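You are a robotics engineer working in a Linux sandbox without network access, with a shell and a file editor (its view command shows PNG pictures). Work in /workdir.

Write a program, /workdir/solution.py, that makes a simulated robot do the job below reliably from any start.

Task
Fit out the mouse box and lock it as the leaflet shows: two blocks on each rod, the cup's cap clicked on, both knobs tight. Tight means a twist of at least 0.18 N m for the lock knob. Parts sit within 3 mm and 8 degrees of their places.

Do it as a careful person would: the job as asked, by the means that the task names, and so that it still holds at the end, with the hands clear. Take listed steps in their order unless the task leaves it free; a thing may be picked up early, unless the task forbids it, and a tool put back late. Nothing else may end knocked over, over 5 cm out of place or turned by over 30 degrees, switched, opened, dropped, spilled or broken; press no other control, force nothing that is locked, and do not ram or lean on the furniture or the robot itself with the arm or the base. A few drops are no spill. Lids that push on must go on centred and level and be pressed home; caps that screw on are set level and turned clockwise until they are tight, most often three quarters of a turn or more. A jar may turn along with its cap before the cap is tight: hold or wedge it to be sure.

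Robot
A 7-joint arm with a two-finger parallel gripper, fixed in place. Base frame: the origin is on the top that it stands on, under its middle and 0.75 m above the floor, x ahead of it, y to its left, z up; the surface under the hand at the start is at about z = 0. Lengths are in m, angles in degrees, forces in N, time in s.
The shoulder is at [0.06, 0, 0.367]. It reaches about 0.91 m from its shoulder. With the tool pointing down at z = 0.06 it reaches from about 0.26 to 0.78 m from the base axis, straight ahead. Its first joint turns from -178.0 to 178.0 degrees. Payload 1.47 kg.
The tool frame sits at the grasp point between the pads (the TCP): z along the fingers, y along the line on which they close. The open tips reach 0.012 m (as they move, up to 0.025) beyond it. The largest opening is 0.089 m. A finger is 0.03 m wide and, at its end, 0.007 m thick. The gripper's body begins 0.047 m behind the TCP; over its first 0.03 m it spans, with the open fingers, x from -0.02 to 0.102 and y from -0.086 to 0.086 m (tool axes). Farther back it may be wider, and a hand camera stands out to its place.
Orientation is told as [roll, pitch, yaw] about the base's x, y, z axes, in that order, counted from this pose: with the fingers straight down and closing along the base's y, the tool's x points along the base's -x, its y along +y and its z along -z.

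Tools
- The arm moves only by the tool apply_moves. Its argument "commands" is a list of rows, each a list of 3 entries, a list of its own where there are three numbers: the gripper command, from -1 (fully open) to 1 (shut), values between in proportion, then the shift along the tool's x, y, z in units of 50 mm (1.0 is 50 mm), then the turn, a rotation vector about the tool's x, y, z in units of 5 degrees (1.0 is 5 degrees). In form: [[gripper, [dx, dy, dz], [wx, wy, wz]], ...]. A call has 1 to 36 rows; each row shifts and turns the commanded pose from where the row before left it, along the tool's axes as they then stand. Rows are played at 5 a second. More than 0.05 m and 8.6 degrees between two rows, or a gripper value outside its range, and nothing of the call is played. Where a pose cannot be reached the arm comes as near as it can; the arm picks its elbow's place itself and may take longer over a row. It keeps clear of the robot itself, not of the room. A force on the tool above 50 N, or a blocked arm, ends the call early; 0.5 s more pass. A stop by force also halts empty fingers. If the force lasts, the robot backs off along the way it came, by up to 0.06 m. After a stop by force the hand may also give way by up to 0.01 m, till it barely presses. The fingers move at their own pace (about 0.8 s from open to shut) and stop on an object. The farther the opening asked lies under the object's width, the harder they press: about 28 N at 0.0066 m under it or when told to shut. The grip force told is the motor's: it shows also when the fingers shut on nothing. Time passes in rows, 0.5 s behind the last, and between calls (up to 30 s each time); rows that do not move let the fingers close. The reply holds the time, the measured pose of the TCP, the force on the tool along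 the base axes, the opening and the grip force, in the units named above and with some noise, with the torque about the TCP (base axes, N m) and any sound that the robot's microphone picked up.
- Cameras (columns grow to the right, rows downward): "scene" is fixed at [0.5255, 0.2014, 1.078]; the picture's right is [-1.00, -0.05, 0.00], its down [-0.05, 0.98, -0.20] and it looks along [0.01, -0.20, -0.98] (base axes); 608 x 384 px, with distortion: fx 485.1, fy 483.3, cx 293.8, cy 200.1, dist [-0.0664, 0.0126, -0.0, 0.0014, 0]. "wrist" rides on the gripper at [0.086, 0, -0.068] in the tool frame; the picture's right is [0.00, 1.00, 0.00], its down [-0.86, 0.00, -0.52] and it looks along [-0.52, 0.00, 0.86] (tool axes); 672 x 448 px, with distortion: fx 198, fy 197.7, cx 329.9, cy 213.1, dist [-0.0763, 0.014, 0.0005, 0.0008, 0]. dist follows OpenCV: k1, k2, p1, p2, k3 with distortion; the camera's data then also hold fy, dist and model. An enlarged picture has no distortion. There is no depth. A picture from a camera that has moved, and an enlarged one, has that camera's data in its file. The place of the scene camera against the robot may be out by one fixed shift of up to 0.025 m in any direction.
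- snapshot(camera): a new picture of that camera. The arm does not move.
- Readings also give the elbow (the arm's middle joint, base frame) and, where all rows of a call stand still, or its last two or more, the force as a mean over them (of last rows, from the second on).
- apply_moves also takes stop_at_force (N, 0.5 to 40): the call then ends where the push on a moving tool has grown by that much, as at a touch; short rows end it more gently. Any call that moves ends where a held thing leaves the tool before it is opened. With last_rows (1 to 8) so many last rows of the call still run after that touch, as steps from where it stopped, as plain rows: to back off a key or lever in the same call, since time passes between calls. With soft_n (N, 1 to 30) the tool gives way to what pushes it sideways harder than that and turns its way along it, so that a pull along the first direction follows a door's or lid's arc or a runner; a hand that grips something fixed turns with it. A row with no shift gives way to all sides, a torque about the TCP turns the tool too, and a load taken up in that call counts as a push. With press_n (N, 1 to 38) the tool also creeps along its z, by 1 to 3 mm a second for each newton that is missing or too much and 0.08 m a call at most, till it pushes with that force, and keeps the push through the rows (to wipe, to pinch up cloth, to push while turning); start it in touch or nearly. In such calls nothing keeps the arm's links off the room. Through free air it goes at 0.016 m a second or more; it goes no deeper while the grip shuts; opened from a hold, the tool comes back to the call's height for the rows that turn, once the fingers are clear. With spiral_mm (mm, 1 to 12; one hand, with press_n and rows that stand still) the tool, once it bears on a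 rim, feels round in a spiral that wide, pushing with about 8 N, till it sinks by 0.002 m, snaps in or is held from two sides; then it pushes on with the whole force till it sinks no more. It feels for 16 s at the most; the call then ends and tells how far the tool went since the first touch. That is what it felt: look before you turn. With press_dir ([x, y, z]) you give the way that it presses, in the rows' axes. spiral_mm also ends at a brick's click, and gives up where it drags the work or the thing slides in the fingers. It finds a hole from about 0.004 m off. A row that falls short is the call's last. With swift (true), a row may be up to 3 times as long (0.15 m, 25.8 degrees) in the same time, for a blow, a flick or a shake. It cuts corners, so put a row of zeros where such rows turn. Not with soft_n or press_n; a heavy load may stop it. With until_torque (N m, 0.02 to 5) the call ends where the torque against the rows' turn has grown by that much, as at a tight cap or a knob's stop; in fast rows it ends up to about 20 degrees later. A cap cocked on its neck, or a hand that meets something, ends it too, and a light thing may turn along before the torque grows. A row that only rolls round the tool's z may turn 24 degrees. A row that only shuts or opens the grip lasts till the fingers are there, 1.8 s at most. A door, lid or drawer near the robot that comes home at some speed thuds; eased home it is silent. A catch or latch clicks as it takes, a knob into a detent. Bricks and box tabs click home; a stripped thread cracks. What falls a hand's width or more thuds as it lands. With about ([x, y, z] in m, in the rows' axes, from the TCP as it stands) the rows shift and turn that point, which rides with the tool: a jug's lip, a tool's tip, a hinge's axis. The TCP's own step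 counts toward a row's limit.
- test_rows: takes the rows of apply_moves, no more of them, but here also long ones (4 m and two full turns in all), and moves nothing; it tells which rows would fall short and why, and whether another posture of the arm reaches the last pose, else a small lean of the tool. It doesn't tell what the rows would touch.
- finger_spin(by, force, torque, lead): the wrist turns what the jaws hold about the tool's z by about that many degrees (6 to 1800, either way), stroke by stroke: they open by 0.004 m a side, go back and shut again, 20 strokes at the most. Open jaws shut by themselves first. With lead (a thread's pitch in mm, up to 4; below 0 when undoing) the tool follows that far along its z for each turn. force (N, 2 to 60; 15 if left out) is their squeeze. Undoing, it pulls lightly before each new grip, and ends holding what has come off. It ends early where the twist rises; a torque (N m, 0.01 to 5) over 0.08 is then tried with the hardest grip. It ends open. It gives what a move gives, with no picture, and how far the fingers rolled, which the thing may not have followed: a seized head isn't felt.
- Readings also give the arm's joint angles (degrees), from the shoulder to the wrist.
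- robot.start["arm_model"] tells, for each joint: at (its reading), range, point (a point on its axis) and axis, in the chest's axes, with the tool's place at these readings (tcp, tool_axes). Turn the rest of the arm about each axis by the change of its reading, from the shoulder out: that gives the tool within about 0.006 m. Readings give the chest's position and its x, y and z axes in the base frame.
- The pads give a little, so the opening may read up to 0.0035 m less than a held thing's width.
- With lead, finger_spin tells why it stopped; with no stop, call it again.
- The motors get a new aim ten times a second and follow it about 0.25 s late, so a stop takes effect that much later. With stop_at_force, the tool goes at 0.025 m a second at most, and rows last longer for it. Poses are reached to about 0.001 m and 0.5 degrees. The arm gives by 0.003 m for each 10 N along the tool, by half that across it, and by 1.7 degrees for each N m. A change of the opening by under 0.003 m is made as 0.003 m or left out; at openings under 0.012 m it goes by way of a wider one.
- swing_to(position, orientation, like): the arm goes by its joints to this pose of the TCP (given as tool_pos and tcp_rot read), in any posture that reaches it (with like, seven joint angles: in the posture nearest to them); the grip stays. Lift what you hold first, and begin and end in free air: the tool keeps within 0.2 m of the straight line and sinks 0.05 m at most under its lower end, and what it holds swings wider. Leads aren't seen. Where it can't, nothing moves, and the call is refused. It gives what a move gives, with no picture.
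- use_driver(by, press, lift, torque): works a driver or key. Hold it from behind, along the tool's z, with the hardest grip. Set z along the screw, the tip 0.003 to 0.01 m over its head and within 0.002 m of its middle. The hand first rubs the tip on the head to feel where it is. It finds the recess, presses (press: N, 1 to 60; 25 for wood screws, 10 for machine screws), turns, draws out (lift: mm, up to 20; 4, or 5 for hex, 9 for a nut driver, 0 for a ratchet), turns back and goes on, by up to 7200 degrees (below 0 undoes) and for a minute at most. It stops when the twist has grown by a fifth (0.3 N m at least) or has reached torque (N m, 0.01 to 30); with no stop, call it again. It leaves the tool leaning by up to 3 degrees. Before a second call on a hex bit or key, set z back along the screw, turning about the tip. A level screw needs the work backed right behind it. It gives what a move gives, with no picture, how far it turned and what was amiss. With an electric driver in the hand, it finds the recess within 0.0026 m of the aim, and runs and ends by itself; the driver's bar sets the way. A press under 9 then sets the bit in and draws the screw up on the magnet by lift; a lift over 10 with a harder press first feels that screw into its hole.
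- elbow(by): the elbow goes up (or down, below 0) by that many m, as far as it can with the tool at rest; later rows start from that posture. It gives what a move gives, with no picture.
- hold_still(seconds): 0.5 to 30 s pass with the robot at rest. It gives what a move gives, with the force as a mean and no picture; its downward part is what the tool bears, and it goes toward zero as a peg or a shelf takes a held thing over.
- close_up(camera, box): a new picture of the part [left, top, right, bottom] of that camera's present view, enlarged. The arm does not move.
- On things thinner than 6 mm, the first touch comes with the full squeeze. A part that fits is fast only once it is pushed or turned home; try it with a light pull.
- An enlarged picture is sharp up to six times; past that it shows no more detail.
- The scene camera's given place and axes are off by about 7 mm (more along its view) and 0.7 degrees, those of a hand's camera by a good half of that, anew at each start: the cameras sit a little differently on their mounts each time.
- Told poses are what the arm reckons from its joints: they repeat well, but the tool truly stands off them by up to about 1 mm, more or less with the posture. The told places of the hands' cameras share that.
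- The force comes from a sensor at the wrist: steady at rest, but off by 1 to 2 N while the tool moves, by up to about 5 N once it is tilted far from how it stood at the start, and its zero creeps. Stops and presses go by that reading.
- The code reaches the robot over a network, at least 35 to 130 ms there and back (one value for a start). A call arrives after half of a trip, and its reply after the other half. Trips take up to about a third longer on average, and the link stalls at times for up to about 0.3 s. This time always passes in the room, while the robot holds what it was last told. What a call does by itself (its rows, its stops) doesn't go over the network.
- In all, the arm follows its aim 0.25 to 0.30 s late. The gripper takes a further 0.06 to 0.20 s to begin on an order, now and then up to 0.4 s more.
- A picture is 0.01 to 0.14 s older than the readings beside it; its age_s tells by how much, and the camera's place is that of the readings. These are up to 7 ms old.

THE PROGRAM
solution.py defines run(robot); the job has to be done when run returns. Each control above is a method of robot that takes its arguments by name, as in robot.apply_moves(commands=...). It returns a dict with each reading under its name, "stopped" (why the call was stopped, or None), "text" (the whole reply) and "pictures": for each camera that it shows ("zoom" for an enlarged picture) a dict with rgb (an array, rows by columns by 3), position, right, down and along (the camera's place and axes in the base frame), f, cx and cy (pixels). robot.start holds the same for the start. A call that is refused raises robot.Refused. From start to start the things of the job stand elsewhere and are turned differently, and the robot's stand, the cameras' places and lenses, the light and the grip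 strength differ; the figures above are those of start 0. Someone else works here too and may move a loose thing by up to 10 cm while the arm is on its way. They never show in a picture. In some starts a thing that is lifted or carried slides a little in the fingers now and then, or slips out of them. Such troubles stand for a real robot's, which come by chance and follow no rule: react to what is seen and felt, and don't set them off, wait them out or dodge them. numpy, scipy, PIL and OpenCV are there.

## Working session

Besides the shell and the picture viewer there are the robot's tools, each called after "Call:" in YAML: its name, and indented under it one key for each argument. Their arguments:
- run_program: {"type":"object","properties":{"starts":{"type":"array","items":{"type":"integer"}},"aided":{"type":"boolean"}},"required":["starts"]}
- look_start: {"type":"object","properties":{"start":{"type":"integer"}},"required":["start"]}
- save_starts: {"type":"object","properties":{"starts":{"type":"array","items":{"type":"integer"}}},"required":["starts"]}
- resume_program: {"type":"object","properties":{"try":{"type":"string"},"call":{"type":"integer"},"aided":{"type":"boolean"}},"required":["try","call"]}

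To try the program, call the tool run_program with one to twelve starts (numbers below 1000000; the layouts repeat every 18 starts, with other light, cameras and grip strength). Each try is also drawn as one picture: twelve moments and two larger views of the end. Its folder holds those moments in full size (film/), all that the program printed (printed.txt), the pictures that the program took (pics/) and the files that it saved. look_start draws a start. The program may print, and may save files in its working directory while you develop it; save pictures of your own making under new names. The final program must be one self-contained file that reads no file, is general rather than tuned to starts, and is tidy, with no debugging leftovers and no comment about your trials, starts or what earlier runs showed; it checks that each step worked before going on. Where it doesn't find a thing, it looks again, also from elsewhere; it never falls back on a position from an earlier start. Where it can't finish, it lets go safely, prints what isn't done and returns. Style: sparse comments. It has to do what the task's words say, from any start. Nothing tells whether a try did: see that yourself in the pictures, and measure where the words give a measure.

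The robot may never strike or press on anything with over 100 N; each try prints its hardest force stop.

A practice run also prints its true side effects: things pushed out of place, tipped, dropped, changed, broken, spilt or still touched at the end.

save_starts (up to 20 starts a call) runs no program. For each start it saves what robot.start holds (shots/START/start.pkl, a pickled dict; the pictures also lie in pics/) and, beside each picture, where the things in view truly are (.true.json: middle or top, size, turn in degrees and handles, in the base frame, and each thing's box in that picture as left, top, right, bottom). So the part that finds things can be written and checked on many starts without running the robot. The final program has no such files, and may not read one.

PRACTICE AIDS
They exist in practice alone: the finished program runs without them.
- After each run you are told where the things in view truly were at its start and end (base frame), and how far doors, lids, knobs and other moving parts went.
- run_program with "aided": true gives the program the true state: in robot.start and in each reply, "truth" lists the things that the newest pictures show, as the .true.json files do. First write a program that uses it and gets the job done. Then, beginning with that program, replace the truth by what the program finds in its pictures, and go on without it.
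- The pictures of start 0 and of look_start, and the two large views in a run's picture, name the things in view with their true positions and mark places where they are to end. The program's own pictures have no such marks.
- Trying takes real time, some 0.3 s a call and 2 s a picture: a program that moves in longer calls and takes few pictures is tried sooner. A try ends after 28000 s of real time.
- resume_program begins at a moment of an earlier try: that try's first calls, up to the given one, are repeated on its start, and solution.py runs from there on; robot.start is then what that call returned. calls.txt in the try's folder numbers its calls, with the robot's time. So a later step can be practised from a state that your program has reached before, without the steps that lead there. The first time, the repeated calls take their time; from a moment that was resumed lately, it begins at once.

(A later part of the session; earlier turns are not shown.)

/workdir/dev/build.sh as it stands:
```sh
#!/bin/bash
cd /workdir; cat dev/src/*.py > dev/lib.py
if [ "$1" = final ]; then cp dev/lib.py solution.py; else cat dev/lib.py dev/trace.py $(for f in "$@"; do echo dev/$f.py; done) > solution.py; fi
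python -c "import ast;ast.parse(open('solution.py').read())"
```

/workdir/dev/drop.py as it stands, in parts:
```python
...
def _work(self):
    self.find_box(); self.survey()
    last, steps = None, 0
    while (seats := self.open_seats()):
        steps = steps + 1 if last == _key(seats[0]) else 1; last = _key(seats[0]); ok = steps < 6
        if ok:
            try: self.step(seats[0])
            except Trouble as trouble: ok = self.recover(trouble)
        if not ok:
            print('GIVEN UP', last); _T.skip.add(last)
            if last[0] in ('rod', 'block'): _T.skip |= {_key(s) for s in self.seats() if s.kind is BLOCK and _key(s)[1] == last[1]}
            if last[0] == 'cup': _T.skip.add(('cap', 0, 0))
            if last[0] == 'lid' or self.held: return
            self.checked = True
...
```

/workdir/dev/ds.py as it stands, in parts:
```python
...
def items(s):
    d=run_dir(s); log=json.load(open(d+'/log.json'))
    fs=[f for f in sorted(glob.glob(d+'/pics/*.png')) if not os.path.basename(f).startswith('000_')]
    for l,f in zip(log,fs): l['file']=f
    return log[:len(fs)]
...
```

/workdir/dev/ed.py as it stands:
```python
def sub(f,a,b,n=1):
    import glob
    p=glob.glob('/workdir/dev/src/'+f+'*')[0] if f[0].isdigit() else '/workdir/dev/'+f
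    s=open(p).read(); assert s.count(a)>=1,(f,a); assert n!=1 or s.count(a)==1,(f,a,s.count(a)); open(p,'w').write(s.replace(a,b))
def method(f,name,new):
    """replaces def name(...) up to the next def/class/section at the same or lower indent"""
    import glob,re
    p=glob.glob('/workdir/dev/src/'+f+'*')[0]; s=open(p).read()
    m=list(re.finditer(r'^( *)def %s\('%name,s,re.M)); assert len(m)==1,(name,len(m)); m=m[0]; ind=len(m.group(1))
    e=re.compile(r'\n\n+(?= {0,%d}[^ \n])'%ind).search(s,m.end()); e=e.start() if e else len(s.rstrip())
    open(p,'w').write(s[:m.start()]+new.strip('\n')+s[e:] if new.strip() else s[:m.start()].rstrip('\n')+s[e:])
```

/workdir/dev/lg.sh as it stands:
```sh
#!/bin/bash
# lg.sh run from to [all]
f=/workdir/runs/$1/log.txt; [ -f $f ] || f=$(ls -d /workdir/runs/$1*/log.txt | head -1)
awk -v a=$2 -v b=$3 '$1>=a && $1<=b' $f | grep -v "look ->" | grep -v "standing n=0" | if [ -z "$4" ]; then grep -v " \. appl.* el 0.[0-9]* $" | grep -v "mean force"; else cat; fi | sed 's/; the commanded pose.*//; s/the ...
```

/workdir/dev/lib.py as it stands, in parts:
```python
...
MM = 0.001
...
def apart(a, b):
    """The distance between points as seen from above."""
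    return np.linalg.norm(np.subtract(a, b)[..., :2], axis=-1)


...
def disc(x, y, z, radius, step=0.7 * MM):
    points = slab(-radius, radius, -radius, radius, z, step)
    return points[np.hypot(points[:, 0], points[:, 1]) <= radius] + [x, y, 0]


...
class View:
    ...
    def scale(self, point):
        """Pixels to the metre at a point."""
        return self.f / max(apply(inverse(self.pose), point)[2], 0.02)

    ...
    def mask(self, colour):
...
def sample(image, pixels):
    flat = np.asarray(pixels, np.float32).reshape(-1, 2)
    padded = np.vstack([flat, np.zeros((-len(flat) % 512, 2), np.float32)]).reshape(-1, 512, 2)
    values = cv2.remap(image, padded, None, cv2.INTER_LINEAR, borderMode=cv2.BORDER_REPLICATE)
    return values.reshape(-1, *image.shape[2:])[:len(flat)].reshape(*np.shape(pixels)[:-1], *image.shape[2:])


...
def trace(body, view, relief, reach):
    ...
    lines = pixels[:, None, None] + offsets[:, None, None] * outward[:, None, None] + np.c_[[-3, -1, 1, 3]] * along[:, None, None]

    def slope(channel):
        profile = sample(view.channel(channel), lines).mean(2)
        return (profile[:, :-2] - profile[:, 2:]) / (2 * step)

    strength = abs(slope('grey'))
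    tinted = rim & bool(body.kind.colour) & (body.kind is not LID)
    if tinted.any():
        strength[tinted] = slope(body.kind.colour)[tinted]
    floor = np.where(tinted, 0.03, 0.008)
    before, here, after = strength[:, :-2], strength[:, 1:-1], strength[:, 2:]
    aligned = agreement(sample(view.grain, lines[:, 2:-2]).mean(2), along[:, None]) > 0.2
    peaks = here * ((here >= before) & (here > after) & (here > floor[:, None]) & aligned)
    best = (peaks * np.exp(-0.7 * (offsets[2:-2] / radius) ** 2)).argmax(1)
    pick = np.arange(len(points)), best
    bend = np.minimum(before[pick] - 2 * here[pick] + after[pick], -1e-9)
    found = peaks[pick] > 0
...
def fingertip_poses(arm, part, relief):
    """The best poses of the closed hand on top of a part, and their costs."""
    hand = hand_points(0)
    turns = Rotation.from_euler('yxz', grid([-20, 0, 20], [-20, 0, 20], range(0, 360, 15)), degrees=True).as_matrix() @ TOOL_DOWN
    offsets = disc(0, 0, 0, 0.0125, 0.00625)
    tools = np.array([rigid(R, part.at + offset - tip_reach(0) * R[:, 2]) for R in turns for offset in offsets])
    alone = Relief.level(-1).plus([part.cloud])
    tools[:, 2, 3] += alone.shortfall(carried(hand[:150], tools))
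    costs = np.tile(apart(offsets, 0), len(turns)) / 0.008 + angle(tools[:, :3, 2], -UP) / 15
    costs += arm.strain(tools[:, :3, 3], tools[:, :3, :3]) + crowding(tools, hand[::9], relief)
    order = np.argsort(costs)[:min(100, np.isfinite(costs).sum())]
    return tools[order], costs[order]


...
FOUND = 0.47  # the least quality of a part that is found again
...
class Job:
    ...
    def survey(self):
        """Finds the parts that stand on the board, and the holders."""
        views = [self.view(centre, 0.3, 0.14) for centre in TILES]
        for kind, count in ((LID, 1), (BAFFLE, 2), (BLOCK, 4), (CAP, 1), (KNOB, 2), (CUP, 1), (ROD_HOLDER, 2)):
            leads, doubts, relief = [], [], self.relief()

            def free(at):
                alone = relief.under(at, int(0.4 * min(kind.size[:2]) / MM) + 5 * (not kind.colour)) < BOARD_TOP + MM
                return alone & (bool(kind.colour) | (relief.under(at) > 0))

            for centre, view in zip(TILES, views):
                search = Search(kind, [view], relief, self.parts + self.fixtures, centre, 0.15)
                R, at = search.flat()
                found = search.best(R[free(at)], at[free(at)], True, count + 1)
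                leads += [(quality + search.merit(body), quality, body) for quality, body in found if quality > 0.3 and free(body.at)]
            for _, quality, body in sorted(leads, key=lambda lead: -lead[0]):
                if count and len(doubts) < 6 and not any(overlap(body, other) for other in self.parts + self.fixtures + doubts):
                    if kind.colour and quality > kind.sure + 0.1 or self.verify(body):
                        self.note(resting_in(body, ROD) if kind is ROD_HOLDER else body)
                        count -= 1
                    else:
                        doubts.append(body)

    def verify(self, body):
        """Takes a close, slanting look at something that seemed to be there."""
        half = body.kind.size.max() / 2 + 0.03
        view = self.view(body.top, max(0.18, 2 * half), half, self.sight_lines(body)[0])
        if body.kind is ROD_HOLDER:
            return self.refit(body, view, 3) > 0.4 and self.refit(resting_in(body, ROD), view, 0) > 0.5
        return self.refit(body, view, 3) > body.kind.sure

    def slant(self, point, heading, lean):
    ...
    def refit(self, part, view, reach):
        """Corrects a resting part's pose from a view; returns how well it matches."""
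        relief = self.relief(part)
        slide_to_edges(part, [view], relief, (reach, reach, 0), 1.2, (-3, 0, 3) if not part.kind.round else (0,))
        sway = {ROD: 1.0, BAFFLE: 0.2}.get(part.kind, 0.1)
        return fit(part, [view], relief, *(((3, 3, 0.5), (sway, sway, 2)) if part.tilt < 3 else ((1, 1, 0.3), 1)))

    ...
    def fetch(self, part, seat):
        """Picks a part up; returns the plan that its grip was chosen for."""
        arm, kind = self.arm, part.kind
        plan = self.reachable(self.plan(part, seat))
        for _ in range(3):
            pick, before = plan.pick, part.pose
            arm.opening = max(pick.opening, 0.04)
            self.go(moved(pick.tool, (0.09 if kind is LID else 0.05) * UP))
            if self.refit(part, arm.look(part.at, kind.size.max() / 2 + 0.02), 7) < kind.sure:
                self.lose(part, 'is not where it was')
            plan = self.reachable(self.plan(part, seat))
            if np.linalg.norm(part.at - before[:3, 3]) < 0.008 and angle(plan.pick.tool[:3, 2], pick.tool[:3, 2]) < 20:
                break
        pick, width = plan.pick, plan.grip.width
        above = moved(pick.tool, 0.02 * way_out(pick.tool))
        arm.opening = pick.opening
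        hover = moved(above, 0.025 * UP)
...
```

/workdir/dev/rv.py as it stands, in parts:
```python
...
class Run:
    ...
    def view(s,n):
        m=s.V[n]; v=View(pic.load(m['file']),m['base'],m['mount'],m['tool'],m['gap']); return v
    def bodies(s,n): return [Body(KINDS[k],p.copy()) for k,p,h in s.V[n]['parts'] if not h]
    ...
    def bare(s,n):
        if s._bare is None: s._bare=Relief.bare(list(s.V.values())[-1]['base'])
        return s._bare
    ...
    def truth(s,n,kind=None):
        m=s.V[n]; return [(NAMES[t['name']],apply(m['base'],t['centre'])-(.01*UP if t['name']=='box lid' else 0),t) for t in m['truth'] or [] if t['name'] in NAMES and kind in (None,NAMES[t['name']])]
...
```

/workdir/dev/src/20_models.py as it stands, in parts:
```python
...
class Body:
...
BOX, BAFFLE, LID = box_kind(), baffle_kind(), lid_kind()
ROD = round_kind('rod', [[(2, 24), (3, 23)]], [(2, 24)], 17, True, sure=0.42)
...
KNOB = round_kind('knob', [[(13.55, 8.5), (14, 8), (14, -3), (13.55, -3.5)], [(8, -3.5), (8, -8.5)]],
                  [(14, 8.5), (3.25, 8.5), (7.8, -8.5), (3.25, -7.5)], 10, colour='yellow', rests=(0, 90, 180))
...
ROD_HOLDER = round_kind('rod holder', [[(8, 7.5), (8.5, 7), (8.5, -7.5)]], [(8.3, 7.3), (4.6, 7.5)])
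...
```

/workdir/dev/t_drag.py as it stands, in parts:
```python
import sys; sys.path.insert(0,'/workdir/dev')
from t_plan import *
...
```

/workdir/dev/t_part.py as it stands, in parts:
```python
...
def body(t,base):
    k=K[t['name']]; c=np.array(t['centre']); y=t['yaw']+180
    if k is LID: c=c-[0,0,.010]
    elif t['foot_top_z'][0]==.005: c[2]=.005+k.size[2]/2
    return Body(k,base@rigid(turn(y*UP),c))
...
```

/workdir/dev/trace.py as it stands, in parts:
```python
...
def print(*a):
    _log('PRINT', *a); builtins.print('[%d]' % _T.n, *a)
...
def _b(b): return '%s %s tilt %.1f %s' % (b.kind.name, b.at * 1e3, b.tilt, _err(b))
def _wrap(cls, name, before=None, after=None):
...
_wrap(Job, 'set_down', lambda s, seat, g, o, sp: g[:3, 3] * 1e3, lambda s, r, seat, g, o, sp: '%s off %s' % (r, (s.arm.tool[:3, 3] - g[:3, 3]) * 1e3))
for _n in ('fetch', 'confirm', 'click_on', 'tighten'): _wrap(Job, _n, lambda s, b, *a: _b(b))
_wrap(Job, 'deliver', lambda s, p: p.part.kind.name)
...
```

```bash
cd /workdir && export OMP_NUM_THREADS=1 OPENBLAS_NUM_THREADS=1 && cat > /tmp/e.py <<'EOF'
import sys; sys.path.insert(0,'/workdir/dev')
from ed import *
sub('50',"offsets = disc(0, 0, 0, 0.0125, 0.00625)","offsets = disc(0, 0, 0, 0.0188, 0.0063)")
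sub('30',"""    if tinted.any():
        strength""","""    if body.kind is KNOB:  # it may lie on the label, which has its colour
        tinted &= sample(view.mask('yellow'), pixels + outward * 3 * MM * view.scale(body.at)) < 0.5
    if tinted.any():
        strength""")
EOF
python /tmp/e.py && dev/build.sh && cat > dev/t_survey.py <<'EOF'
import sys,re; sys.path.insert(0,'/workdir/dev')
from rv import *
from multiprocessing import Pool
def one(d):
    r=Run(d); ns=[n for n,v in r.V.items() if v['caller'][-2]=='survey'][:8]; views=[r.view(n) for n in ns]; t0=time.time()
    tr=[]
    for n in ns:
        for k,q,t in r.truth(n):
            if all(np.linalg.norm(q-x[1])>.004 for x in tr): tr.append((k,q))
    job=Job.__new__(Job); job.box=Body(BOX,r.V[ns[0]]['box']); job.bare=r.bare(0); job.parts=[]; job.fixtures=r.bodies(ns[0]); job.held=None
    it=iter(views); job.view=lambda *a: next(it); out=[]
    def verify(b):
        ok=any(k is (ROD if b.kind is ROD_HOLDER else b.kind) and apart(q,b.at)<.004 for k,q in tr); out.append('%s%s'%('v' if ok else 'FALSE ',b.kind.name)); return ok
    job.verify=verify; job.survey()
    miss=[k.name for k,q in tr if not any(b.kind is k and apart(q,b.at)<.005 for b in job.parts)]; wrong=[b.kind.name for b in job.parts if not any(b.kind is k and apart(q,b.at)<.005 for k,q in tr)]
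    return '%s n=%d %s miss %s wrong %s %.0fs'%(d[-11:],len(job.parts),out,miss,wrong,time.time()-t0)
if __name__=='__main__':
    cv2.setNumThreads(1)
    with Pool(2) as P: print('\n'.join(P.map(one,[d for p in sys.argv[1:] for d in sorted(glob.glob('/workdir/runs/%s*'%p))],1)))
EOF
python dev/t_survey.py 016 017 015; python dev/t_drag.py 16 rod | grep -E "XX|direct"; NP=2 python dev/t_hunt.py 017 knob; cut -c1-150 dev/out/hunt.txt
```

```text
016_start18 n=13 ['vbaffle', 'vcup', 'vrod holder', 'vrod holder'] miss [] wrong [] 6s
016_start20 n=13 ['vbaffle', 'vcup', 'vrod holder', 'vrod holder'] miss [] wrong [] 6s
016_start23 n=13 ['vbaffle', 'vcup', 'vrod holder', 'vrod holder'] miss [] wrong [] 5s
016_start24 n=13 ['vbaffle', 'vblock', 'vcup', 'vrod holder', 'vrod holder'] miss [] wrong [] 6s
016_start25 n=13 ['vbaffle', 'vbaffle', 'vcup', 'vrod holder', 'vrod holder'] miss [] wrong [] 5s
016_start26 n=13 ['vcup', 'vrod holder', 'vrod holder'] miss [] wrong [] 7s
016_start27 n=13 ['vbaffle', 'vcup', 'vrod holder', 'vrod holder'] miss ['baffle'] wrong ['baffle'] 7s
016_start29 n=13 ['vknob', 'vcup', 'vrod holder', 'vrod holder'] miss [] wrong [] 7s
017_start18 n=13 ['vbaffle', 'vbaffle', 'vcup', 'vrod holder', 'vrod holder'] miss [] wrong [] 7s
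017_start19 n=13 ['vbaffle', 'vcup', 'vrod holder', 'vrod holder'] miss ['baffle'] wrong ['baffle'] 7s
017_start20 n=13 ['vbaffle', 'vbaffle', 'vcup', 'vrod holder', 'vrod holder'] miss [] wrong [] 6s
017_start21 n=13 ['vcup', 'vrod holder', 'vrod holder'] miss [] wrong [] 6s
017_start24 n=13 ['vbaffle', 'vbaffle', 'vcup', 'vrod holder', 'vrod holder'] miss [] wrong [] 6s
017_start27 n=13 ['vbaffle', 'vcup', 'vrod holder', 'vrod holder'] miss ['baffle'] wrong ['baffle'] 6s
015_start18 n=13 ['vbaffle', 'vcup', 'vrod holder', 'vrod holder'] miss [] wrong [] 6s
015_start19 n=13 ['vcup', 'vrod holder', 'vrod holder'] miss [] wrong [] 6s
015_start20 n=13 ['vbaffle', 'vcup', 'vrod holder', 'vrod holder'] miss [] wrong [] 6s
015_start21 n=13 ['vcup', 'vrod holder', 'vrod holder'] miss [] wrong [] 6s
015_start22 n=13 ['vbaffle', 'vcup', 'vrod holder', 'vrod holder'] miss [] wrong [] 7s
015_start23 n=13 ['vcup', 'vrod holder', 'vrod holder'] miss ['baffle'] wrong ['baffle'] 7s
015_start24 n=13 ['vbaffle', 'vblock', 'vcup', 'vrod holder', 'vrod holder'] miss [] wrong [] 8s
015_start25 n=13 ['vbaffle', 'vbaffle', 'vcup', 'vrod holder', 'vrod holder'] miss [] wrong [] 7s
015_start26 n=13 ['vcup', 'vrod holder', 'vrod holder'] miss [] wrong [] 7s
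015_start27 n=13 ['vbaffle', 'vcup', 'vrod holder', 'vrod holder'] miss ['baffle'] wrong ['baffle'] 7s
015_start28 n=13 ['vbaffle', 'vcup', 'vrod holder', 'vrod holder'] miss [] wrong [] 7s
015_start29 n=13 ['vknob', 'vcup', 'vrod holder', 'vrod holder'] miss [] wrong [] 7s
rod direct 8 dragged 6 failed 2
XX rod L2 [ 67. -55.] t90 yaw107 cost 28.0 3s NODRAG
XX rod L1 [ 67. -56.] t90 yaw103 cost 28.0 3s NODRAG
12 cases; wrong 0
   18 667 knob   in  true [-348   34   13] t  0 good 0.76 [-0.8 -1.1  0.7] dt0 bad 0.42 [-349   34   14] t180  3s
   18 691 knob   in  true [-200    5   18] t 90 good 0.86 [-0.9 -0.8  1.1] dt0 bad 0.53 [-206    4   19] t90  3s
   18 700 knob   out true [-200    5   18] t 90 good 0.69 [-0.9 -0.8  1.3] dt2 bad 0.50 [-206    4   19] t91  3s
   18 715 knob   out true [-200    5   18] t 90 good -1.00  bad 0.16 [21 48 88] t0  3s
   18 724 knob   out true [-200    5   18] t 90 good -1.00  bad 0.20 [-45  43  98] t90  3s
   18 736 knob   out true [-200    5   18] t 90 good -1.00  bad 0.14 [-362 -145   35] t85  3s
   18 748 knob   out true [-200    5   18] t 90 good -1.00  bad 0.24 [18 33 94] t62  3s
   18 763 knob   out true [-200    5   18] t 90 good -1.00  bad 0.29 [68 43 99] t97  3s
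   19 517 knob   in  true [-304   31   14] t  0 good 0.79 [0.  0.9 0.7] dt2 bad 0.28 [-305   30   16] t165  3s
   24 703 knob   in  true [-122   -2  100] t 27 good 0.74 [ 0.3 -0.1  1.4] dt3 bad 0.39 [-123   -4  106] t154  3s
   27 611 knob   in  true [-227   37   17] t 40 good 0.78 [-0.2 -0.9  0.8] dt0 bad 0.43 [-224   35   22] t141  3s
   27 620 knob   in  true [-227   37   17] t 40 good 0.66 [-0.1 -1.   1. ] dt3 bad 0.42 [-224   34   22] t142  3s
```

```bash
cd /workdir && export OMP_NUM_THREADS=1 OPENBLAS_NUM_THREADS=1 && sed -i "s/wrong=\[b.kind.name for b/wrong=[(b.kind.name,(b.at*1e3).round(),turn_vector(b.pose[:3,:3]).round(),[(q*1e3).round() for k,q in tr if k is b.kind]) for b/" dev/t_survey.py && python dev/t_survey.py 017_start19 017_start27 015_start23
```

```text
017_start19 n=13 ['vbaffle', 'vcup', 'vrod holder', 'vrod holder'] miss ['baffle'] wrong [('baffle', array([-67., 151.,  29.]), array([ 0.,  0., -2.]), [array([ 62., 149.,  30.]), array([-63., 149.,  30.])])] 7s
017_start27 n=13 ['vbaffle', 'vcup', 'vrod holder', 'vrod holder'] miss ['baffle'] wrong [('baffle', array([-72., 152.,  29.]), array([ 0., -0., -2.]), [array([ 62., 151.,  30.]), array([-62., 151.,  30.])])] 7s
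015_start23 n=13 ['vcup', 'vrod holder', 'vrod holder'] miss ['baffle'] wrong [('baffle', array([ 77., 151.,  29.]), array([ 0., -0., -1.]), [array([ 64., 149.,  30.]), array([-60., 150.,  30.])])] 7s
```

```bash
cd /workdir && cat > /tmp/e.py <<'EOF'
import sys; sys.path.insert(0,'/workdir/dev')
from ed import *
sub('60',"if kind.colour and quality > kind.sure + 0.1 or self.verify(body):","if kind.colour and kind is not BAFFLE and quality > kind.sure + 0.1 or self.verify(body):")
sub('60',"        return self.refit(body, view, 3) > body.kind.sure\n","        return self.refit(body, view, 15 if body.kind is BAFFLE else 3) > body.kind.sure\n")
sub('60',"kind.size.max() / 2 + 0.02), 7) < kind.sure:","kind.size.max() / 2 + 0.02), 7) < (kind.sure if part.tilt < 3 else FOUND):")
sub('trace.py',"for _n in ('fetch',","_wrap(Job, 'drag', lambda s, b: _b(b), lambda s, r, b: b.at * 1e3)\nfor _n in ('fetch',")
sub('drop.py',"ok = steps < 6","ok = steps < 8")
EOF
python /tmp/e.py && dev/build.sh drop
```

```text
(no output)
```

Call:
run_program:
  starts: [18,19,20,21,24,27]
  aided: true

```text
start 18: the program ran to its end; ended at 1573 s after 881 calls; force stops 0; side effects: none; picture: runs/018_start18/film.png
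truly, at the start (base frame, m): baffle middle [0.627, 0.015, 0.03], turned 180.0 degrees; bait rod middle [0.38, -0.21, 0.029], turned 180.0 degrees; bait block middle [0.383, -0.065, 0.013], turned -35.0 degrees; bait block middle [0.706, -0.02, 0.013], turned -45.0 degrees; baffle middle [0.503, 0.015, 0.03], turned 180.0 degrees; bait rod middle [0.325, -0.21, 0.029], turned 180.0 degrees; bait block middle [0.418, 0.026, 0.013], turned 166.0 degrees; bait block middle [0.311, -0.127, 0.013], turned 98.0 degrees; lure cup middle [0.574, 0.067, 0.018], turned 99.0 degrees; box lid middle [0.844, -0.048, 0.017], turned 80.0 degrees; lock knob middle [0.216, -0.174, 0.014], turned -108.0 degrees; lock knob middle [0.216, -0.103, 0.014], turned 19.0 degrees; vented cap middle [0.279, -0.052, 0.01], turned -100.0 degrees; mouse box kit board middle [0.565, -0.09, 0.01], turned 180.0 degrees; mouse box middle [0.565, -0.135, 0.051], turned 180.0 degrees
truly, at the end (base frame, m): bait block middle [0.383, -0.065, 0.013], turned -35.0 degrees; bait rod middle [0.421, -0.198, 0.023], turned 164.0 degrees; bait block middle [0.311, -0.127, 0.013], turned 98.0 degrees; box lid middle [0.564, -0.134, 0.093], turned -180.0 degrees; lock knob middle [0.685, -0.135, 0.093], turned -59.0 degrees; lock knob middle [0.445, -0.135, 0.093], turned -17.0 degrees; mouse box middle [0.565, -0.135, 0.051], turned 180.0 degrees; mouse box kit board middle [0.565, -0.09, 0.01], turned 180.0 degrees; leaflet middle [0.325, -0.371, 0.133], turned 180.0 degrees; blue cold water paddle middle [0.648, -0.45, 0.2], turned to -0.0 degrees (shut 0.0, open 20.0); old toothbrush middle [0.09, -0.18, 0.008], turned -176.0 degrees; red hot water paddle middle [0.75, -0.454, 0.2], turned to -0.0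 degrees (shut 0.0, open 20.0)
truly, parts that move: blue cold water paddle turns from 0 (shut) to 20 (open) degrees: -0 at the start, -0 to -0 on the way, -0 at the end; red hot water paddle turns from 0 (shut) to 20 (open) degrees: -0 at the start, -0 to -0 on the way, -0 at the end; spray bottle trigger turns from 0 (shut) to 20 (open) degrees: -0 at the start, -0 to -0 on the way, -0 at the end
[71] INJECT baffle 0.80
[72] the baffle slipped out
[92] the baffle could not be gripped where it lay
[112] the baffle could not be gripped where it lay
[135] the baffle was not between the fingers
[155] the baffle could not be gripped where it lay
[186] the baffle was set down to be gripped anew
[256] INJECT baffle 0.99
[257] the baffle slipped out
[278] INJECT rod 0.23
[279] the rod slipped out
[362] INJECT rod 0.43
[363] the rod slipped out
[443] the rod could not be gripped where it lay
[472] the rod could not be gripped where it lay
[517] the rod is not where it was
[550] the rod is not where it was
[583] the rod is not where it was
[607] the rod is not where it was
[628] GIVEN UP ('rod', -1, 0)
[682] INJECT cup 0.17
[683] the cup slipped out
[773] the knob is not where it was
[827] the knob is not where it was
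[881] The box is fitted out and locked.
calls 881 pics 218 cpu 241 rss 422

start 19: the program ran to its end; ended at 1789 s after 967 calls; force stops 0; side effects: none; picture: runs/018_start19/film.png
truly, at the start (base frame, m): baffle middle [0.433, 0.454, 0.03], turned -135.0 degrees; bait rod middle [0.417, 0.12, 0.029], turned -135.0 degrees; bait block middle [0.359, 0.17, 0.013], turned -153.0 degrees; bait block middle [0.283, 0.269, 0.013], turned 38.0 degrees; baffle middle [0.345, 0.366, 0.03], turned -135.0 degrees; bait rod middle [0.378, 0.081, 0.029], turned -135.0 degrees; bait block middle [0.327, 0.122, 0.013], turned -135.0 degrees; bait block middle [0.3, 0.214, 0.013], turned 172.0 degrees; lure cup middle [0.238, 0.324, 0.018], turned -14.0 degrees; box lid middle [0.65, 0.509, 0.017], turned -45.0 degrees; lock knob middle [0.283, 0.078, 0.014], turned -135.0 degrees; lock knob middle [0.222, 0.089, 0.014], turned -77.0 degrees; vented cap middle [0.212, 0.219, 0.01], turned -135.0 degrees
truly, at the end (base frame, m): baffle middle [0.336, 0.033, 0.007], turned 0.0 degrees; box lid middle [0.494, 0.305, 0.093], turned -135.0 degrees; lock knob middle [0.58, 0.389, 0.093], turned -103.0 degrees; lock knob middle [0.41, 0.22, 0.093], turned 95.0 degrees; mouse box middle [0.495, 0.305, 0.051], turned -135.0 degrees; mouse box kit board middle [0.463, 0.336, 0.01], turned -135.0 degrees; leaflet middle [0.491, -0.032, 0.133], turned -135.0 degrees; old toothbrush middle [0.191, -0.064, 0.008], turned -131.0 degrees
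[68] INJECT baffle 0.94
[69] the baffle slipped out
[89] the baffle could not be gripped where it lay
[111] the baffle was not between the fingers
[135] the baffle was not between the fingers
[166] the baffle was set down to be gripped anew
[190] the baffle slipped out
[224] GIVEN UP ('baffle', 1, 0)
[235] INJECT baffle 0.91
[236] the baffle slipped out
[257] the baffle could not be gripped where it lay
[280] the baffle was not between the fingers
[304] the baffle was not between the fingers
[328] the baffle was not between the fingers
[351] the baffle was not between the fingers
[375] the baffle was not between the fingers
[387] GIVEN UP ('baffle', -1, 0)
[398] INJECT rod 0.77
[399] the rod slipped out
[423] the rod is not where it was
[438] the rod is not where it was
[589] INJECT cup 0.54
[590] the cup slipped out
[621] the cup was set down to be gripped anew
[653] the cup was set down to be gripped anew
[678] the cup slipped out
[754] INJECT lid 0.54
[755] the lid slipped out
[826] the knob is not where it was
[850] INJECT knob 0.77
[851] the knob slipped out
[882] the knob was set down to be gripped anew
[914] the knob was set down to be gripped anew
[967] The box is fitted out and locked.
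calls 967 pics 213 cpu 268 rss 410

start 20: the program ran to its end; ended at 1525 s after 799 calls; force stops 1, the hardest at 50 N; side effects: none; picture: runs/018_start20/film.png
truly, at the start (base frame, m): baffle middle [0.397, 0.419, 0.03], turned -135.0 degrees; bait rod middle [0.382, 0.085, 0.029], turned -135.0 degrees; bait block middle [0.326, 0.134, 0.013], turned 113.0 degrees; bait block middle [0.247, 0.141, 0.013], turned 81.0 degrees; baffle middle [0.31, 0.331, 0.03], turned -135.0 degrees; bait rod middle [0.343, 0.046, 0.029], turned -135.0 degrees; bait block middle [0.307, 0.074, 0.013], turned -157.0 degrees; bait block middle [0.273, 0.246, 0.013], turned 71.0 degrees; lure cup middle [0.304, 0.397, 0.018], turned -175.0 degrees; box lid middle [0.674, 0.463, 0.017], turned -48.0 degrees; lock knob middle [0.241, 0.021, 0.014], turned -91.0 degrees; lock knob middle [0.206, 0.062, 0.014], turned -3.0 degrees; vented cap middle [0.177, 0.184, 0.01], turned -135.0 degrees; leaflet middle [0.456, -0.067, 0.133], turned -135.0 degrees; blue cold water paddle middle [0.741, 0.105, 0.2], turned to -0.0 degrees (shut 0.0, open 20.0); mouse box middle [0.46, 0.269, 0.051], turned -135.0 degrees
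truly, at the end (base frame, m): bait block middle [0.326, 0.134, 0.013], turned 113.0 degrees; baffle middle [0.31, 0.331, 0.03], turned -135.0 degrees; bait block middle [0.374, 0.117, 0.013], turned -158.0 degrees; box lid middle [0.459, 0.269, 0.093], turned -135.0 degrees; lock knob middle [0.545, 0.354, 0.093], turned -147.0 degrees; lock knob middle [0.375, 0.184, 0.093], turned -19.0 degrees; mouse box middle [0.46, 0.269, 0.051], turned -135.0 degrees; mouse box kit board middle [0.428, 0.301, 0.01], turned -135.0 degrees; leaflet middle [0.456, -0.067, 0.133], turned -135.0 degrees; blue cold water paddle middle [0.741, 0.105, 0.2], turned to -0.0 degrees (shut 0.0, open 20.0); old toothbrush middle [0.156, -0.099, 0.008], turned -131.0 degrees
truly, parts that move: blue cold water paddle turns from 0 (shut) to 20 (open) degrees: -0 at the start, -0 to -0 on the way, -0 at the end; red hot water paddle turns from 0 (shut) to 20 (open) degrees: -0 at the start, -0 to -0 on the way, -0 at the end
[67] INJECT baffle 0.97
[68] the baffle slipped out
[88] the baffle could not be gripped where it lay
[106] the baffle could not be gripped where it lay
[126] the baffle could not be gripped where it lay
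[147] the baffle could not be gripped where it lay
[167] the baffle could not be gripped where it lay
[187] the baffle could not be gripped where it lay
[199] GIVEN UP ('baffle', 1, 0)
[207] the baffle could not be gripped where it lay
[227] the baffle could not be gripped where it lay
[248] the baffle could not be gripped where it lay
[268] the baffle could not be gripped where it lay
[288] the baffle could not be gripped where it lay
[308] the baffle could not be gripped where it lay
[329] the baffle could not be gripped where it lay
[341] GIVEN UP ('baffle', -1, 0)
[373] INJECT rod 0.80
[374] the rod slipped out
[403] the rod could not be gripped where it lay
[432] the rod could not be gripped where it lay
[452] the rod could not be gripped where it lay
[474] the rod could not be gripped where it lay
[494] the rod could not be gripped where it lay
[514] the rod could not be gripped where it lay
[527] GIVEN UP ('rod', -1, 0)
[538] INJECT block 0.59
[539] the block slipped out
[584] INJECT block 0.20
[585] the block slipped out
[707] INJECT knob 0.95
[708] the knob slipped out
[799] The box is fitted out and locked.
calls 799 pics 165 cpu 264 rss 402

start 21: the program ran to its end; ended at 1554 s after 803 calls; force stops 0; side effects: none; picture: runs/018_start21/film.png
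truly, at the start (base frame, m): baffle middle [0.433, 0.454, 0.03], turned -135.0 degrees; bait rod middle [0.417, 0.12, 0.029], turned -135.0 degrees; bait block middle [0.267, 0.27, 0.013], turned -78.0 degrees; bait block middle [0.329, 0.234, 0.013], turned 51.0 degrees; baffle middle [0.345, 0.366, 0.03], turned -135.0 degrees; bait rod middle [0.378, 0.081, 0.029], turned -135.0 degrees; bait block middle [0.347, 0.158, 0.013], turned -73.0 degrees; bait block middle [0.233, 0.314, 0.013], turned -62.0 degrees; lure cup middle [0.272, 0.361, 0.018], turned -27.0 degrees; box lid middle [0.65, 0.509, 0.017], turned -45.0 degrees; lock knob middle [0.304, 0.052, 0.014], turned -17.0 degrees; lock knob middle [0.253, 0.14, 0.014], turned 91.0 degrees; vented cap middle [0.212, 0.219, 0.01], turned -135.0 degrees; mouse box middle [0.495, 0.304, 0.051], turned -135.0 degrees; mouse box kit board middle [0.463, 0.336, 0.01], turned -135.0 degrees; blue cold water paddle middle [0.776, 0.14, 0.2], turned to -0.0 degrees (shut 0.0, open 20.0)
truly, at the end (base frame, m): bait block middle [0.267, 0.27, 0.013], turned -78.0 degrees; bait block middle [0.329, 0.234, 0.013], turned 51.0 degrees; bait rod middle [0.378, 0.082, 0.029], turned -135.0 degrees; bait block middle [0.347, 0.158, 0.013], turned -73.0 degrees; bait block middle [0.233, 0.314, 0.013], turned -62.0 degrees; box lid middle [0.495, 0.304, 0.093], turned -135.0 degrees; lock knob middle [0.41, 0.22, 0.093], turned -5.0 degrees; lock knob middle [0.58, 0.389, 0.093], turned 1.0 degrees; mouse box middle [0.495, 0.305, 0.051], turned -135.0 degrees; mouse box kit board middle [0.463, 0.336, 0.01], turned -135.0 degrees; leaflet middle [0.491, -0.032, 0.133], turned -135.0 degrees; blue cold water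 paddle middle [0.776, 0.14, 0.2], turned to -0.0 degrees (shut 0.0, open 20.0); old toothbrush middle [0.191, -0.064, 0.008], turned -131.0 degrees; red hot water paddle middle [0.851, 0.21, 0.2], turned to -0.0 degrees (shut 0.0, open 20.0)
truly, parts that move: blue cold water paddle turns from 0 (shut) to 20 (open) degrees: -0 at the start, -0 to -0 on the way, -0 at the end; red hot water paddle turns from 0 (shut) to 20 (open) degrees: -0 at the start, -0 to -0 on the way, -0 at the end; spray bottle trigger turns from 0 (shut) to 20 (open) degrees: -0 at the start, -0 to -0 on the way, -0 at the end
[111] INJECT rod 0.65
[112] the rod slipped out
[142] the rod could not be gripped where it lay
[162] the rod could not be gripped where it lay
[182] the rod could not be gripped where it lay
[203] the rod could not be gripped where it lay
[232] the rod could not be gripped where it lay
[260] the rod could not be gripped where it lay
[281] GIVEN UP ('rod', 1, 0)
[289] the rod could not be gripped where it lay
[319] the rod could not be gripped where it lay
[346] the rod could not be gripped where it lay
[366] the rod could not be gripped where it lay
[387] the rod could not be gripped where it lay
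[414] the rod could not be gripped where it lay
[433] the rod could not be gripped where it lay
[455] GIVEN UP ('rod', -1, 0)
[484] INJECT cap 0.75
[485] the cap slipped out
[516] the cap was set down to be gripped anew
[548] the cap was set down to be gripped anew
[579] the cap was set down to be gripped anew
[611] the cap was set down to be gripped anew
[643] the cap was set down to be gripped anew
[677] GIVEN UP ('cap', 0, 0)
[747] INJECT knob 0.16
[748] the knob slipped out
[803] The box is fitted out and locked.
calls 803 pics 177 cpu 239 rss 396

start 24: the program ran to its end; ended at 1464 s after 787 calls; force stops 0; side effects: none; picture: runs/018_start24/film.png
truly, at the start (base frame, m): baffle middle [0.627, 0.015, 0.03], turned 180.0 degrees; bait rod middle [0.38, -0.21, 0.029], turned 180.0 degrees; bait block middle [0.38, -0.145, 0.013], turned 180.0 degrees; bait block middle [0.703, 0.024, 0.013], turned 13.0 degrees; baffle middle [0.503, 0.015, 0.03], turned 180.0 degrees; bait block middle [0.333, 0.069, 0.013], turned 19.0 degrees; bait block middle [0.318, -0.083, 0.013], turned 180.0 degrees; lure cup middle [0.544, 0.063, 0.018], turned 37.0 degrees; box lid middle [0.82, -0.1, 0.017], turned -90.0 degrees; lock knob middle [0.266, -0.169, 0.014], turned 124.0 degrees; lock knob middle [0.255, -0.083, 0.014], turned 180.0 degrees; vented cap middle [0.305, 0.005, 0.01], turned 180.0 degrees; leaflet middle [0.325, -0.37, 0.133], turned 180.0 degrees; spray bottle trigger middle [-0.058, -0.181, 0.225], turned to -0.0 degrees (shut 0.0, open 20.0); old toothbrush middle [0.09, -0.18, 0.008], turned -176.0 degrees; mouse box middle [0.565, -0.135, 0.051], turned 180.0 degrees
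truly, at the end (base frame, m): baffle middle [0.631, -0.039, 0.017], turned 180.0 degrees; bait rod middle [0.4, 0.008, 0.008], turned -77.0 degrees; bait block middle [0.38, -0.145, 0.013], turned 180.0 degrees; bait block middle [0.333, 0.069, 0.013], turned 19.0 degrees; box lid middle [0.565, -0.134, 0.093], turned 180.0 degrees; lock knob middle [0.685, -0.135, 0.093], turned 152.0 degrees; lock knob middle [0.445, -0.135, 0.093], turned 151.0 degrees; mouse box middle [0.565, -0.135, 0.051], turned 180.0 degrees; mouse box kit board middle [0.565, -0.09, 0.01], turned 180.0 degrees; leaflet middle [0.325, -0.37, 0.133], turned 180.0 degrees; blue cold water paddle middle [0.648, -0.45, 0.2], turned to -0.0 degrees (shut 0.0, open 20.0); old toothbrush middle [0.09, -0.18, 0.008], turned -176.0 degrees; red hot water paddle middle [0.75, -0.454, 0.2], turned to -0.0 degrees (shut 0.0, open 20.0)
truly, parts that move: spray bottle trigger turns from 0 (shut) to 20 (open) degrees: -0 at the start, -0 to -0 on the way, -0 at the end; blue cold water paddle turns from 0 (shut) to 20 (open) degrees: -0 at the start, -0 to -0 on the way, -0 at the end; red hot water paddle turns from 0 (shut) to 20 (open) degrees: -0 at the start, -0 to -0 on the way, -0 at the end
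[71] the baffle could not be gripped where it lay
[86] the baffle is not where it was
[109] INJECT baffle 0.22
[110] the baffle slipped out
[148] the baffle is not where it was
[163] the baffle is not where it was
[178] the baffle is not where it was
[193] the baffle is not where it was
[208] the baffle is not where it was
[223] the baffle is not where it was
[238] the baffle is not where it was
[250] GIVEN UP ('baffle', -1, 0)
[261] INJECT rod 0.54
[262] the rod slipped out
[313] the rod was set down to be gripped anew
[363] the rod could not be gripped where it lay
[407] the rod was not between the fingers
[428] the rod was not between the fingers
[449] the rod was not between the fingers
[470] the rod was not between the fingers
[491] the rod was not between the fingers
[512] the rod was not between the fingers
[542] GIVEN UP ('rod', -1, 0)
[649] INJECT lid 0.82
[650] the lid slipped out
[694] INJECT knob 0.88
[695] the knob slipped out
[787] The box is fitted out and locked.
calls 787 pics 192 cpu 253 rss 443

start 27: the program ran to its end; ended at 2973 s after 1639 calls; force stops 2, the hardest at 61 N; side effects: spray was pushed out of place; picture: runs/018_start27/film.png
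truly, at the start (base frame, m): baffle middle [0.433, 0.454, 0.03], turned -135.0 degrees; bait rod middle [0.417, 0.12, 0.029], turned -135.0 degrees; bait block middle [0.387, 0.159, 0.013], turned -127.0 degrees; bait block middle [0.223, 0.31, 0.013], turned 39.0 degrees; baffle middle [0.345, 0.366, 0.03], turned -135.0 degrees; bait rod middle [0.378, 0.081, 0.029], turned -135.0 degrees; bait block middle [0.322, 0.132, 0.013], turned -168.0 degrees; bait block middle [0.284, 0.166, 0.013], turned -135.0 degrees; lure cup middle [0.284, 0.245, 0.018], turned 138.0 degrees; box lid middle [0.662, 0.546, 0.017], turned -50.0 degrees; lock knob middle [0.281, 0.042, 0.014], turned -37.0 degrees; lock knob middle [0.239, 0.122, 0.014], turned -135.0 degrees; vented cap middle [0.212, 0.219, 0.01], turned -135.0 degrees; leaflet middle [0.491, -0.032, 0.133], turned -135.0 degrees; mouse box middle [0.495, 0.304, 0.051], turned -135.0 degrees; mouse box kit board middle [0.463, 0.336, 0.01], turned -135.0 degrees
truly, at the end (base frame, m): baffle middle [0.433, 0.453, 0.03], turned -134.0 degrees; box lid middle [0.496, 0.304, 0.093], turned -135.0 degrees; lock knob middle [0.58, 0.388, 0.093], turned -96.0 degrees; lock knob middle [0.41, 0.219, 0.093], turned 165.0 degrees; vented cap middle [0.212, 0.219, 0.01], turned -135.0 degrees; mouse box middle [0.495, 0.304, 0.051], turned -135.0 degrees; mouse box kit board middle [0.463, 0.336, 0.01], turned -135.0 degrees; leaflet middle [0.491, -0.032, 0.133], turned -135.0 degrees; blue cold water paddle middle [0.776, 0.14, 0.2], turned to -0.0 degrees (shut 0.0, open 20.0); old toothbrush middle [0.191, -0.064, 0.008], turned -131.0 degrees; red hot water paddle middle [0.852, 0.21, 0.2], turned to -0.0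 degrees (shut 0.0, open 20.0)
truly, parts that move: blue cold water paddle turns from 0 (shut) to 20 (open) degrees: -0 at the start, -0 to -0 on the way, -0 at the end; red hot water paddle turns from 0 (shut) to 20 (open) degrees: -0 at the start, -0 to -0 on the way, -0 at the end
[69] INJECT baffle 0.82
[70] the baffle slipped out
[93] the baffle was not between the fingers
[113] the baffle could not be gripped where it lay
[133] the baffle could not be gripped where it lay
[153] the baffle could not be gripped where it lay
[173] the baffle could not be gripped where it lay
[193] the baffle could not be gripped where it lay
[205] GIVEN UP ('baffle', 1, 0)
[213] the baffle could not be gripped where it lay
[233] the baffle could not be gripped where it lay
[253] the baffle could not be gripped where it lay
[276] the baffle was not between the fingers
[344] INJECT rod 0.49
[345] the rod slipped out
[414] INJECT block 0.69
[415] the block slipped out
[435] the block could not be gripped where it lay
[466] the block was set down to be gripped anew
[508] INJECT block 0.26
[509] the block slipped out
[597] INJECT cup 0.86
[598] the cup slipped out
[841] no viewpoint is in reach
[1039] the arm fell short: stopped in row 22: the force on the tool passed its limit at 61 N (the readings are from after the stop); the commanded pose is now the measured one
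[1268] the arm fell short: stopped in row 21: the arm was blocked (upper arm on something outside); the commanded pose is now the measured one
[1511] the cup was not found
[1511] GIVEN UP ('cup', 0, 0)
[1544] INJECT knob 0.97
[1545] the knob slipped out
[1586] INJECT knob 0.58
[1587] the knob slipped out
[1639] The box is fitted out and locked.
calls 1639 pics 431 cpu 570 rss 412
```

```bash
cd /workdir; W=190 dev/lg.sh 018_start20 60 130 | grep -v "standing n\|fallen n\|^.*best ->"
```

```text
 60   12   reachable -> cost 0.0 to [64.8 11.9 55.5] w 4 in hand [ 0.   0.  31.1] lean 0 open 16/16
 66   12   look_in_hand -> True 0.70 hand [ 0.2  0.8 31.2] axis [ -0.2  -0.2 -57.3] baffle [ 61.4 149.7  29.3] tilt 0.1 err [-1.3 -0.3 -0.5] tilt 0
 67   12  deliver baffle
 67   12   INJECT baffle 0.97
 68   12  PRINT the baffle slipped out
 68   12  hunt ('baffle', array([ 65.5,  13.3, 159.1]))
 71   13   inspect ('baffle', array([55.9, 20.5, 41. ]), 0.045)
 80   16   inspect -> baffle [55.7 20.5 34.1] tilt 89.8 err [-1.4 -0.9  1.3] tilt 90
 80   16   note -> baffle [55.7 20.5 34.1] tilt 89.8 err [-1.4 -0.9  1.3] tilt 90
 80   16  hunt -> baffle [55.7 20.5 34.1] tilt 89.8 err [-1.4 -0.9  1.3] tilt 90
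 80   18  fetch baffle [55.7 20.5 34.1] tilt 89.8 err [-1.4 -0.9  1.3] tilt 90
 80   20   drag baffle [55.7 20.5 34.1] tilt 89.8 err [-1.4 -0.9  1.3] tilt 90
 86   22    . apply 12 {'stop_at_force': 3} [56.  20.2 59.2] F [0.1, 0.4, -0.2] gap 0.0 J [26, 39, 11, 112, -14, 30, -28] el 0.56 ["stopped in row 10: F
 88   22   drag -> [67.7 20.5 34.1]
 88   22  PRINT the baffle could not be gripped where it lay
 88   22  hunt ('baffle', array([67.7, 20.5, 34.1]))
 91   23   inspect ('baffle', array([64.9, 21.6, 41. ]), 0.045)
100   26   inspect -> baffle [64.9 21.6 34. ] tilt 89.6 err [-0.6 -1.2  1.2] tilt 90
100   26   note -> baffle [64.9 21.6 34. ] tilt 89.6 err [-0.6 -1.2  1.2] tilt 90
100   26  hunt -> baffle [64.9 21.6 34. ] tilt 89.6 err [-0.6 -1.2  1.2] tilt 90
100   29  fetch baffle [64.9 21.6 34. ] tilt 89.6 err [-0.6 -1.2  1.2] tilt 90
100   31   drag baffle [64.9 21.6 34. ] tilt 89.6 err [-0.6 -1.2  1.2] tilt 90
104   33    . apply 12 {'stop_at_force': 3} [65.2 21.3 59.1] F [0.1, 0.2, -0.2] gap 0.0 J [26, 40, 12, 110, -14, 32, 2] el 0.56 ["stopped in row 9: F
106   33   drag -> [52.9 21.6 34. ]
106   33  PRINT the baffle could not be gripped where it lay
106   33  hunt ('baffle', array([52.9, 21.6, 34. ]))
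109   34   inspect ('baffle', array([55.1, 22.2, 41. ]), 0.045)
118   37   inspect -> baffle [55.2 22.2 34.1] tilt 89.5 err [-0.5 -0.5  1.3] tilt 90
118   37   note -> baffle [55.2 22.2 34.1] tilt 89.5 err [-0.5 -0.5  1.3] tilt 90
118   37  hunt -> baffle [55.2 22.2 34.1] tilt 89.5 err [-0.5 -0.5  1.3] tilt 90
118   39  fetch baffle [55.2 22.2 34.1] tilt 89.5 err [-0.5 -0.5  1.3] tilt 90
118   41   drag baffle [55.2 22.2 34.1] tilt 89.5 err [-0.5 -0.5  1.3] tilt 90
124   44    . apply 12 {'stop_at_force': 3} [55.7 21.9 58.8] F [-0.2, 0.3, -0.3] gap 0.0 J [16, 40, 21, 112, -26, 32, -20] el 0.56 ["stopped in row 9: F
126   44   drag -> [66.5 18.1 34.1]
126   44  PRINT the baffle could not be gripped where it lay
126   44  hunt ('baffle', array([66.5, 18.1, 34.1]))
129   45   inspect ('baffle', array([65.5, 20.2, 41. ]), 0.045)
```

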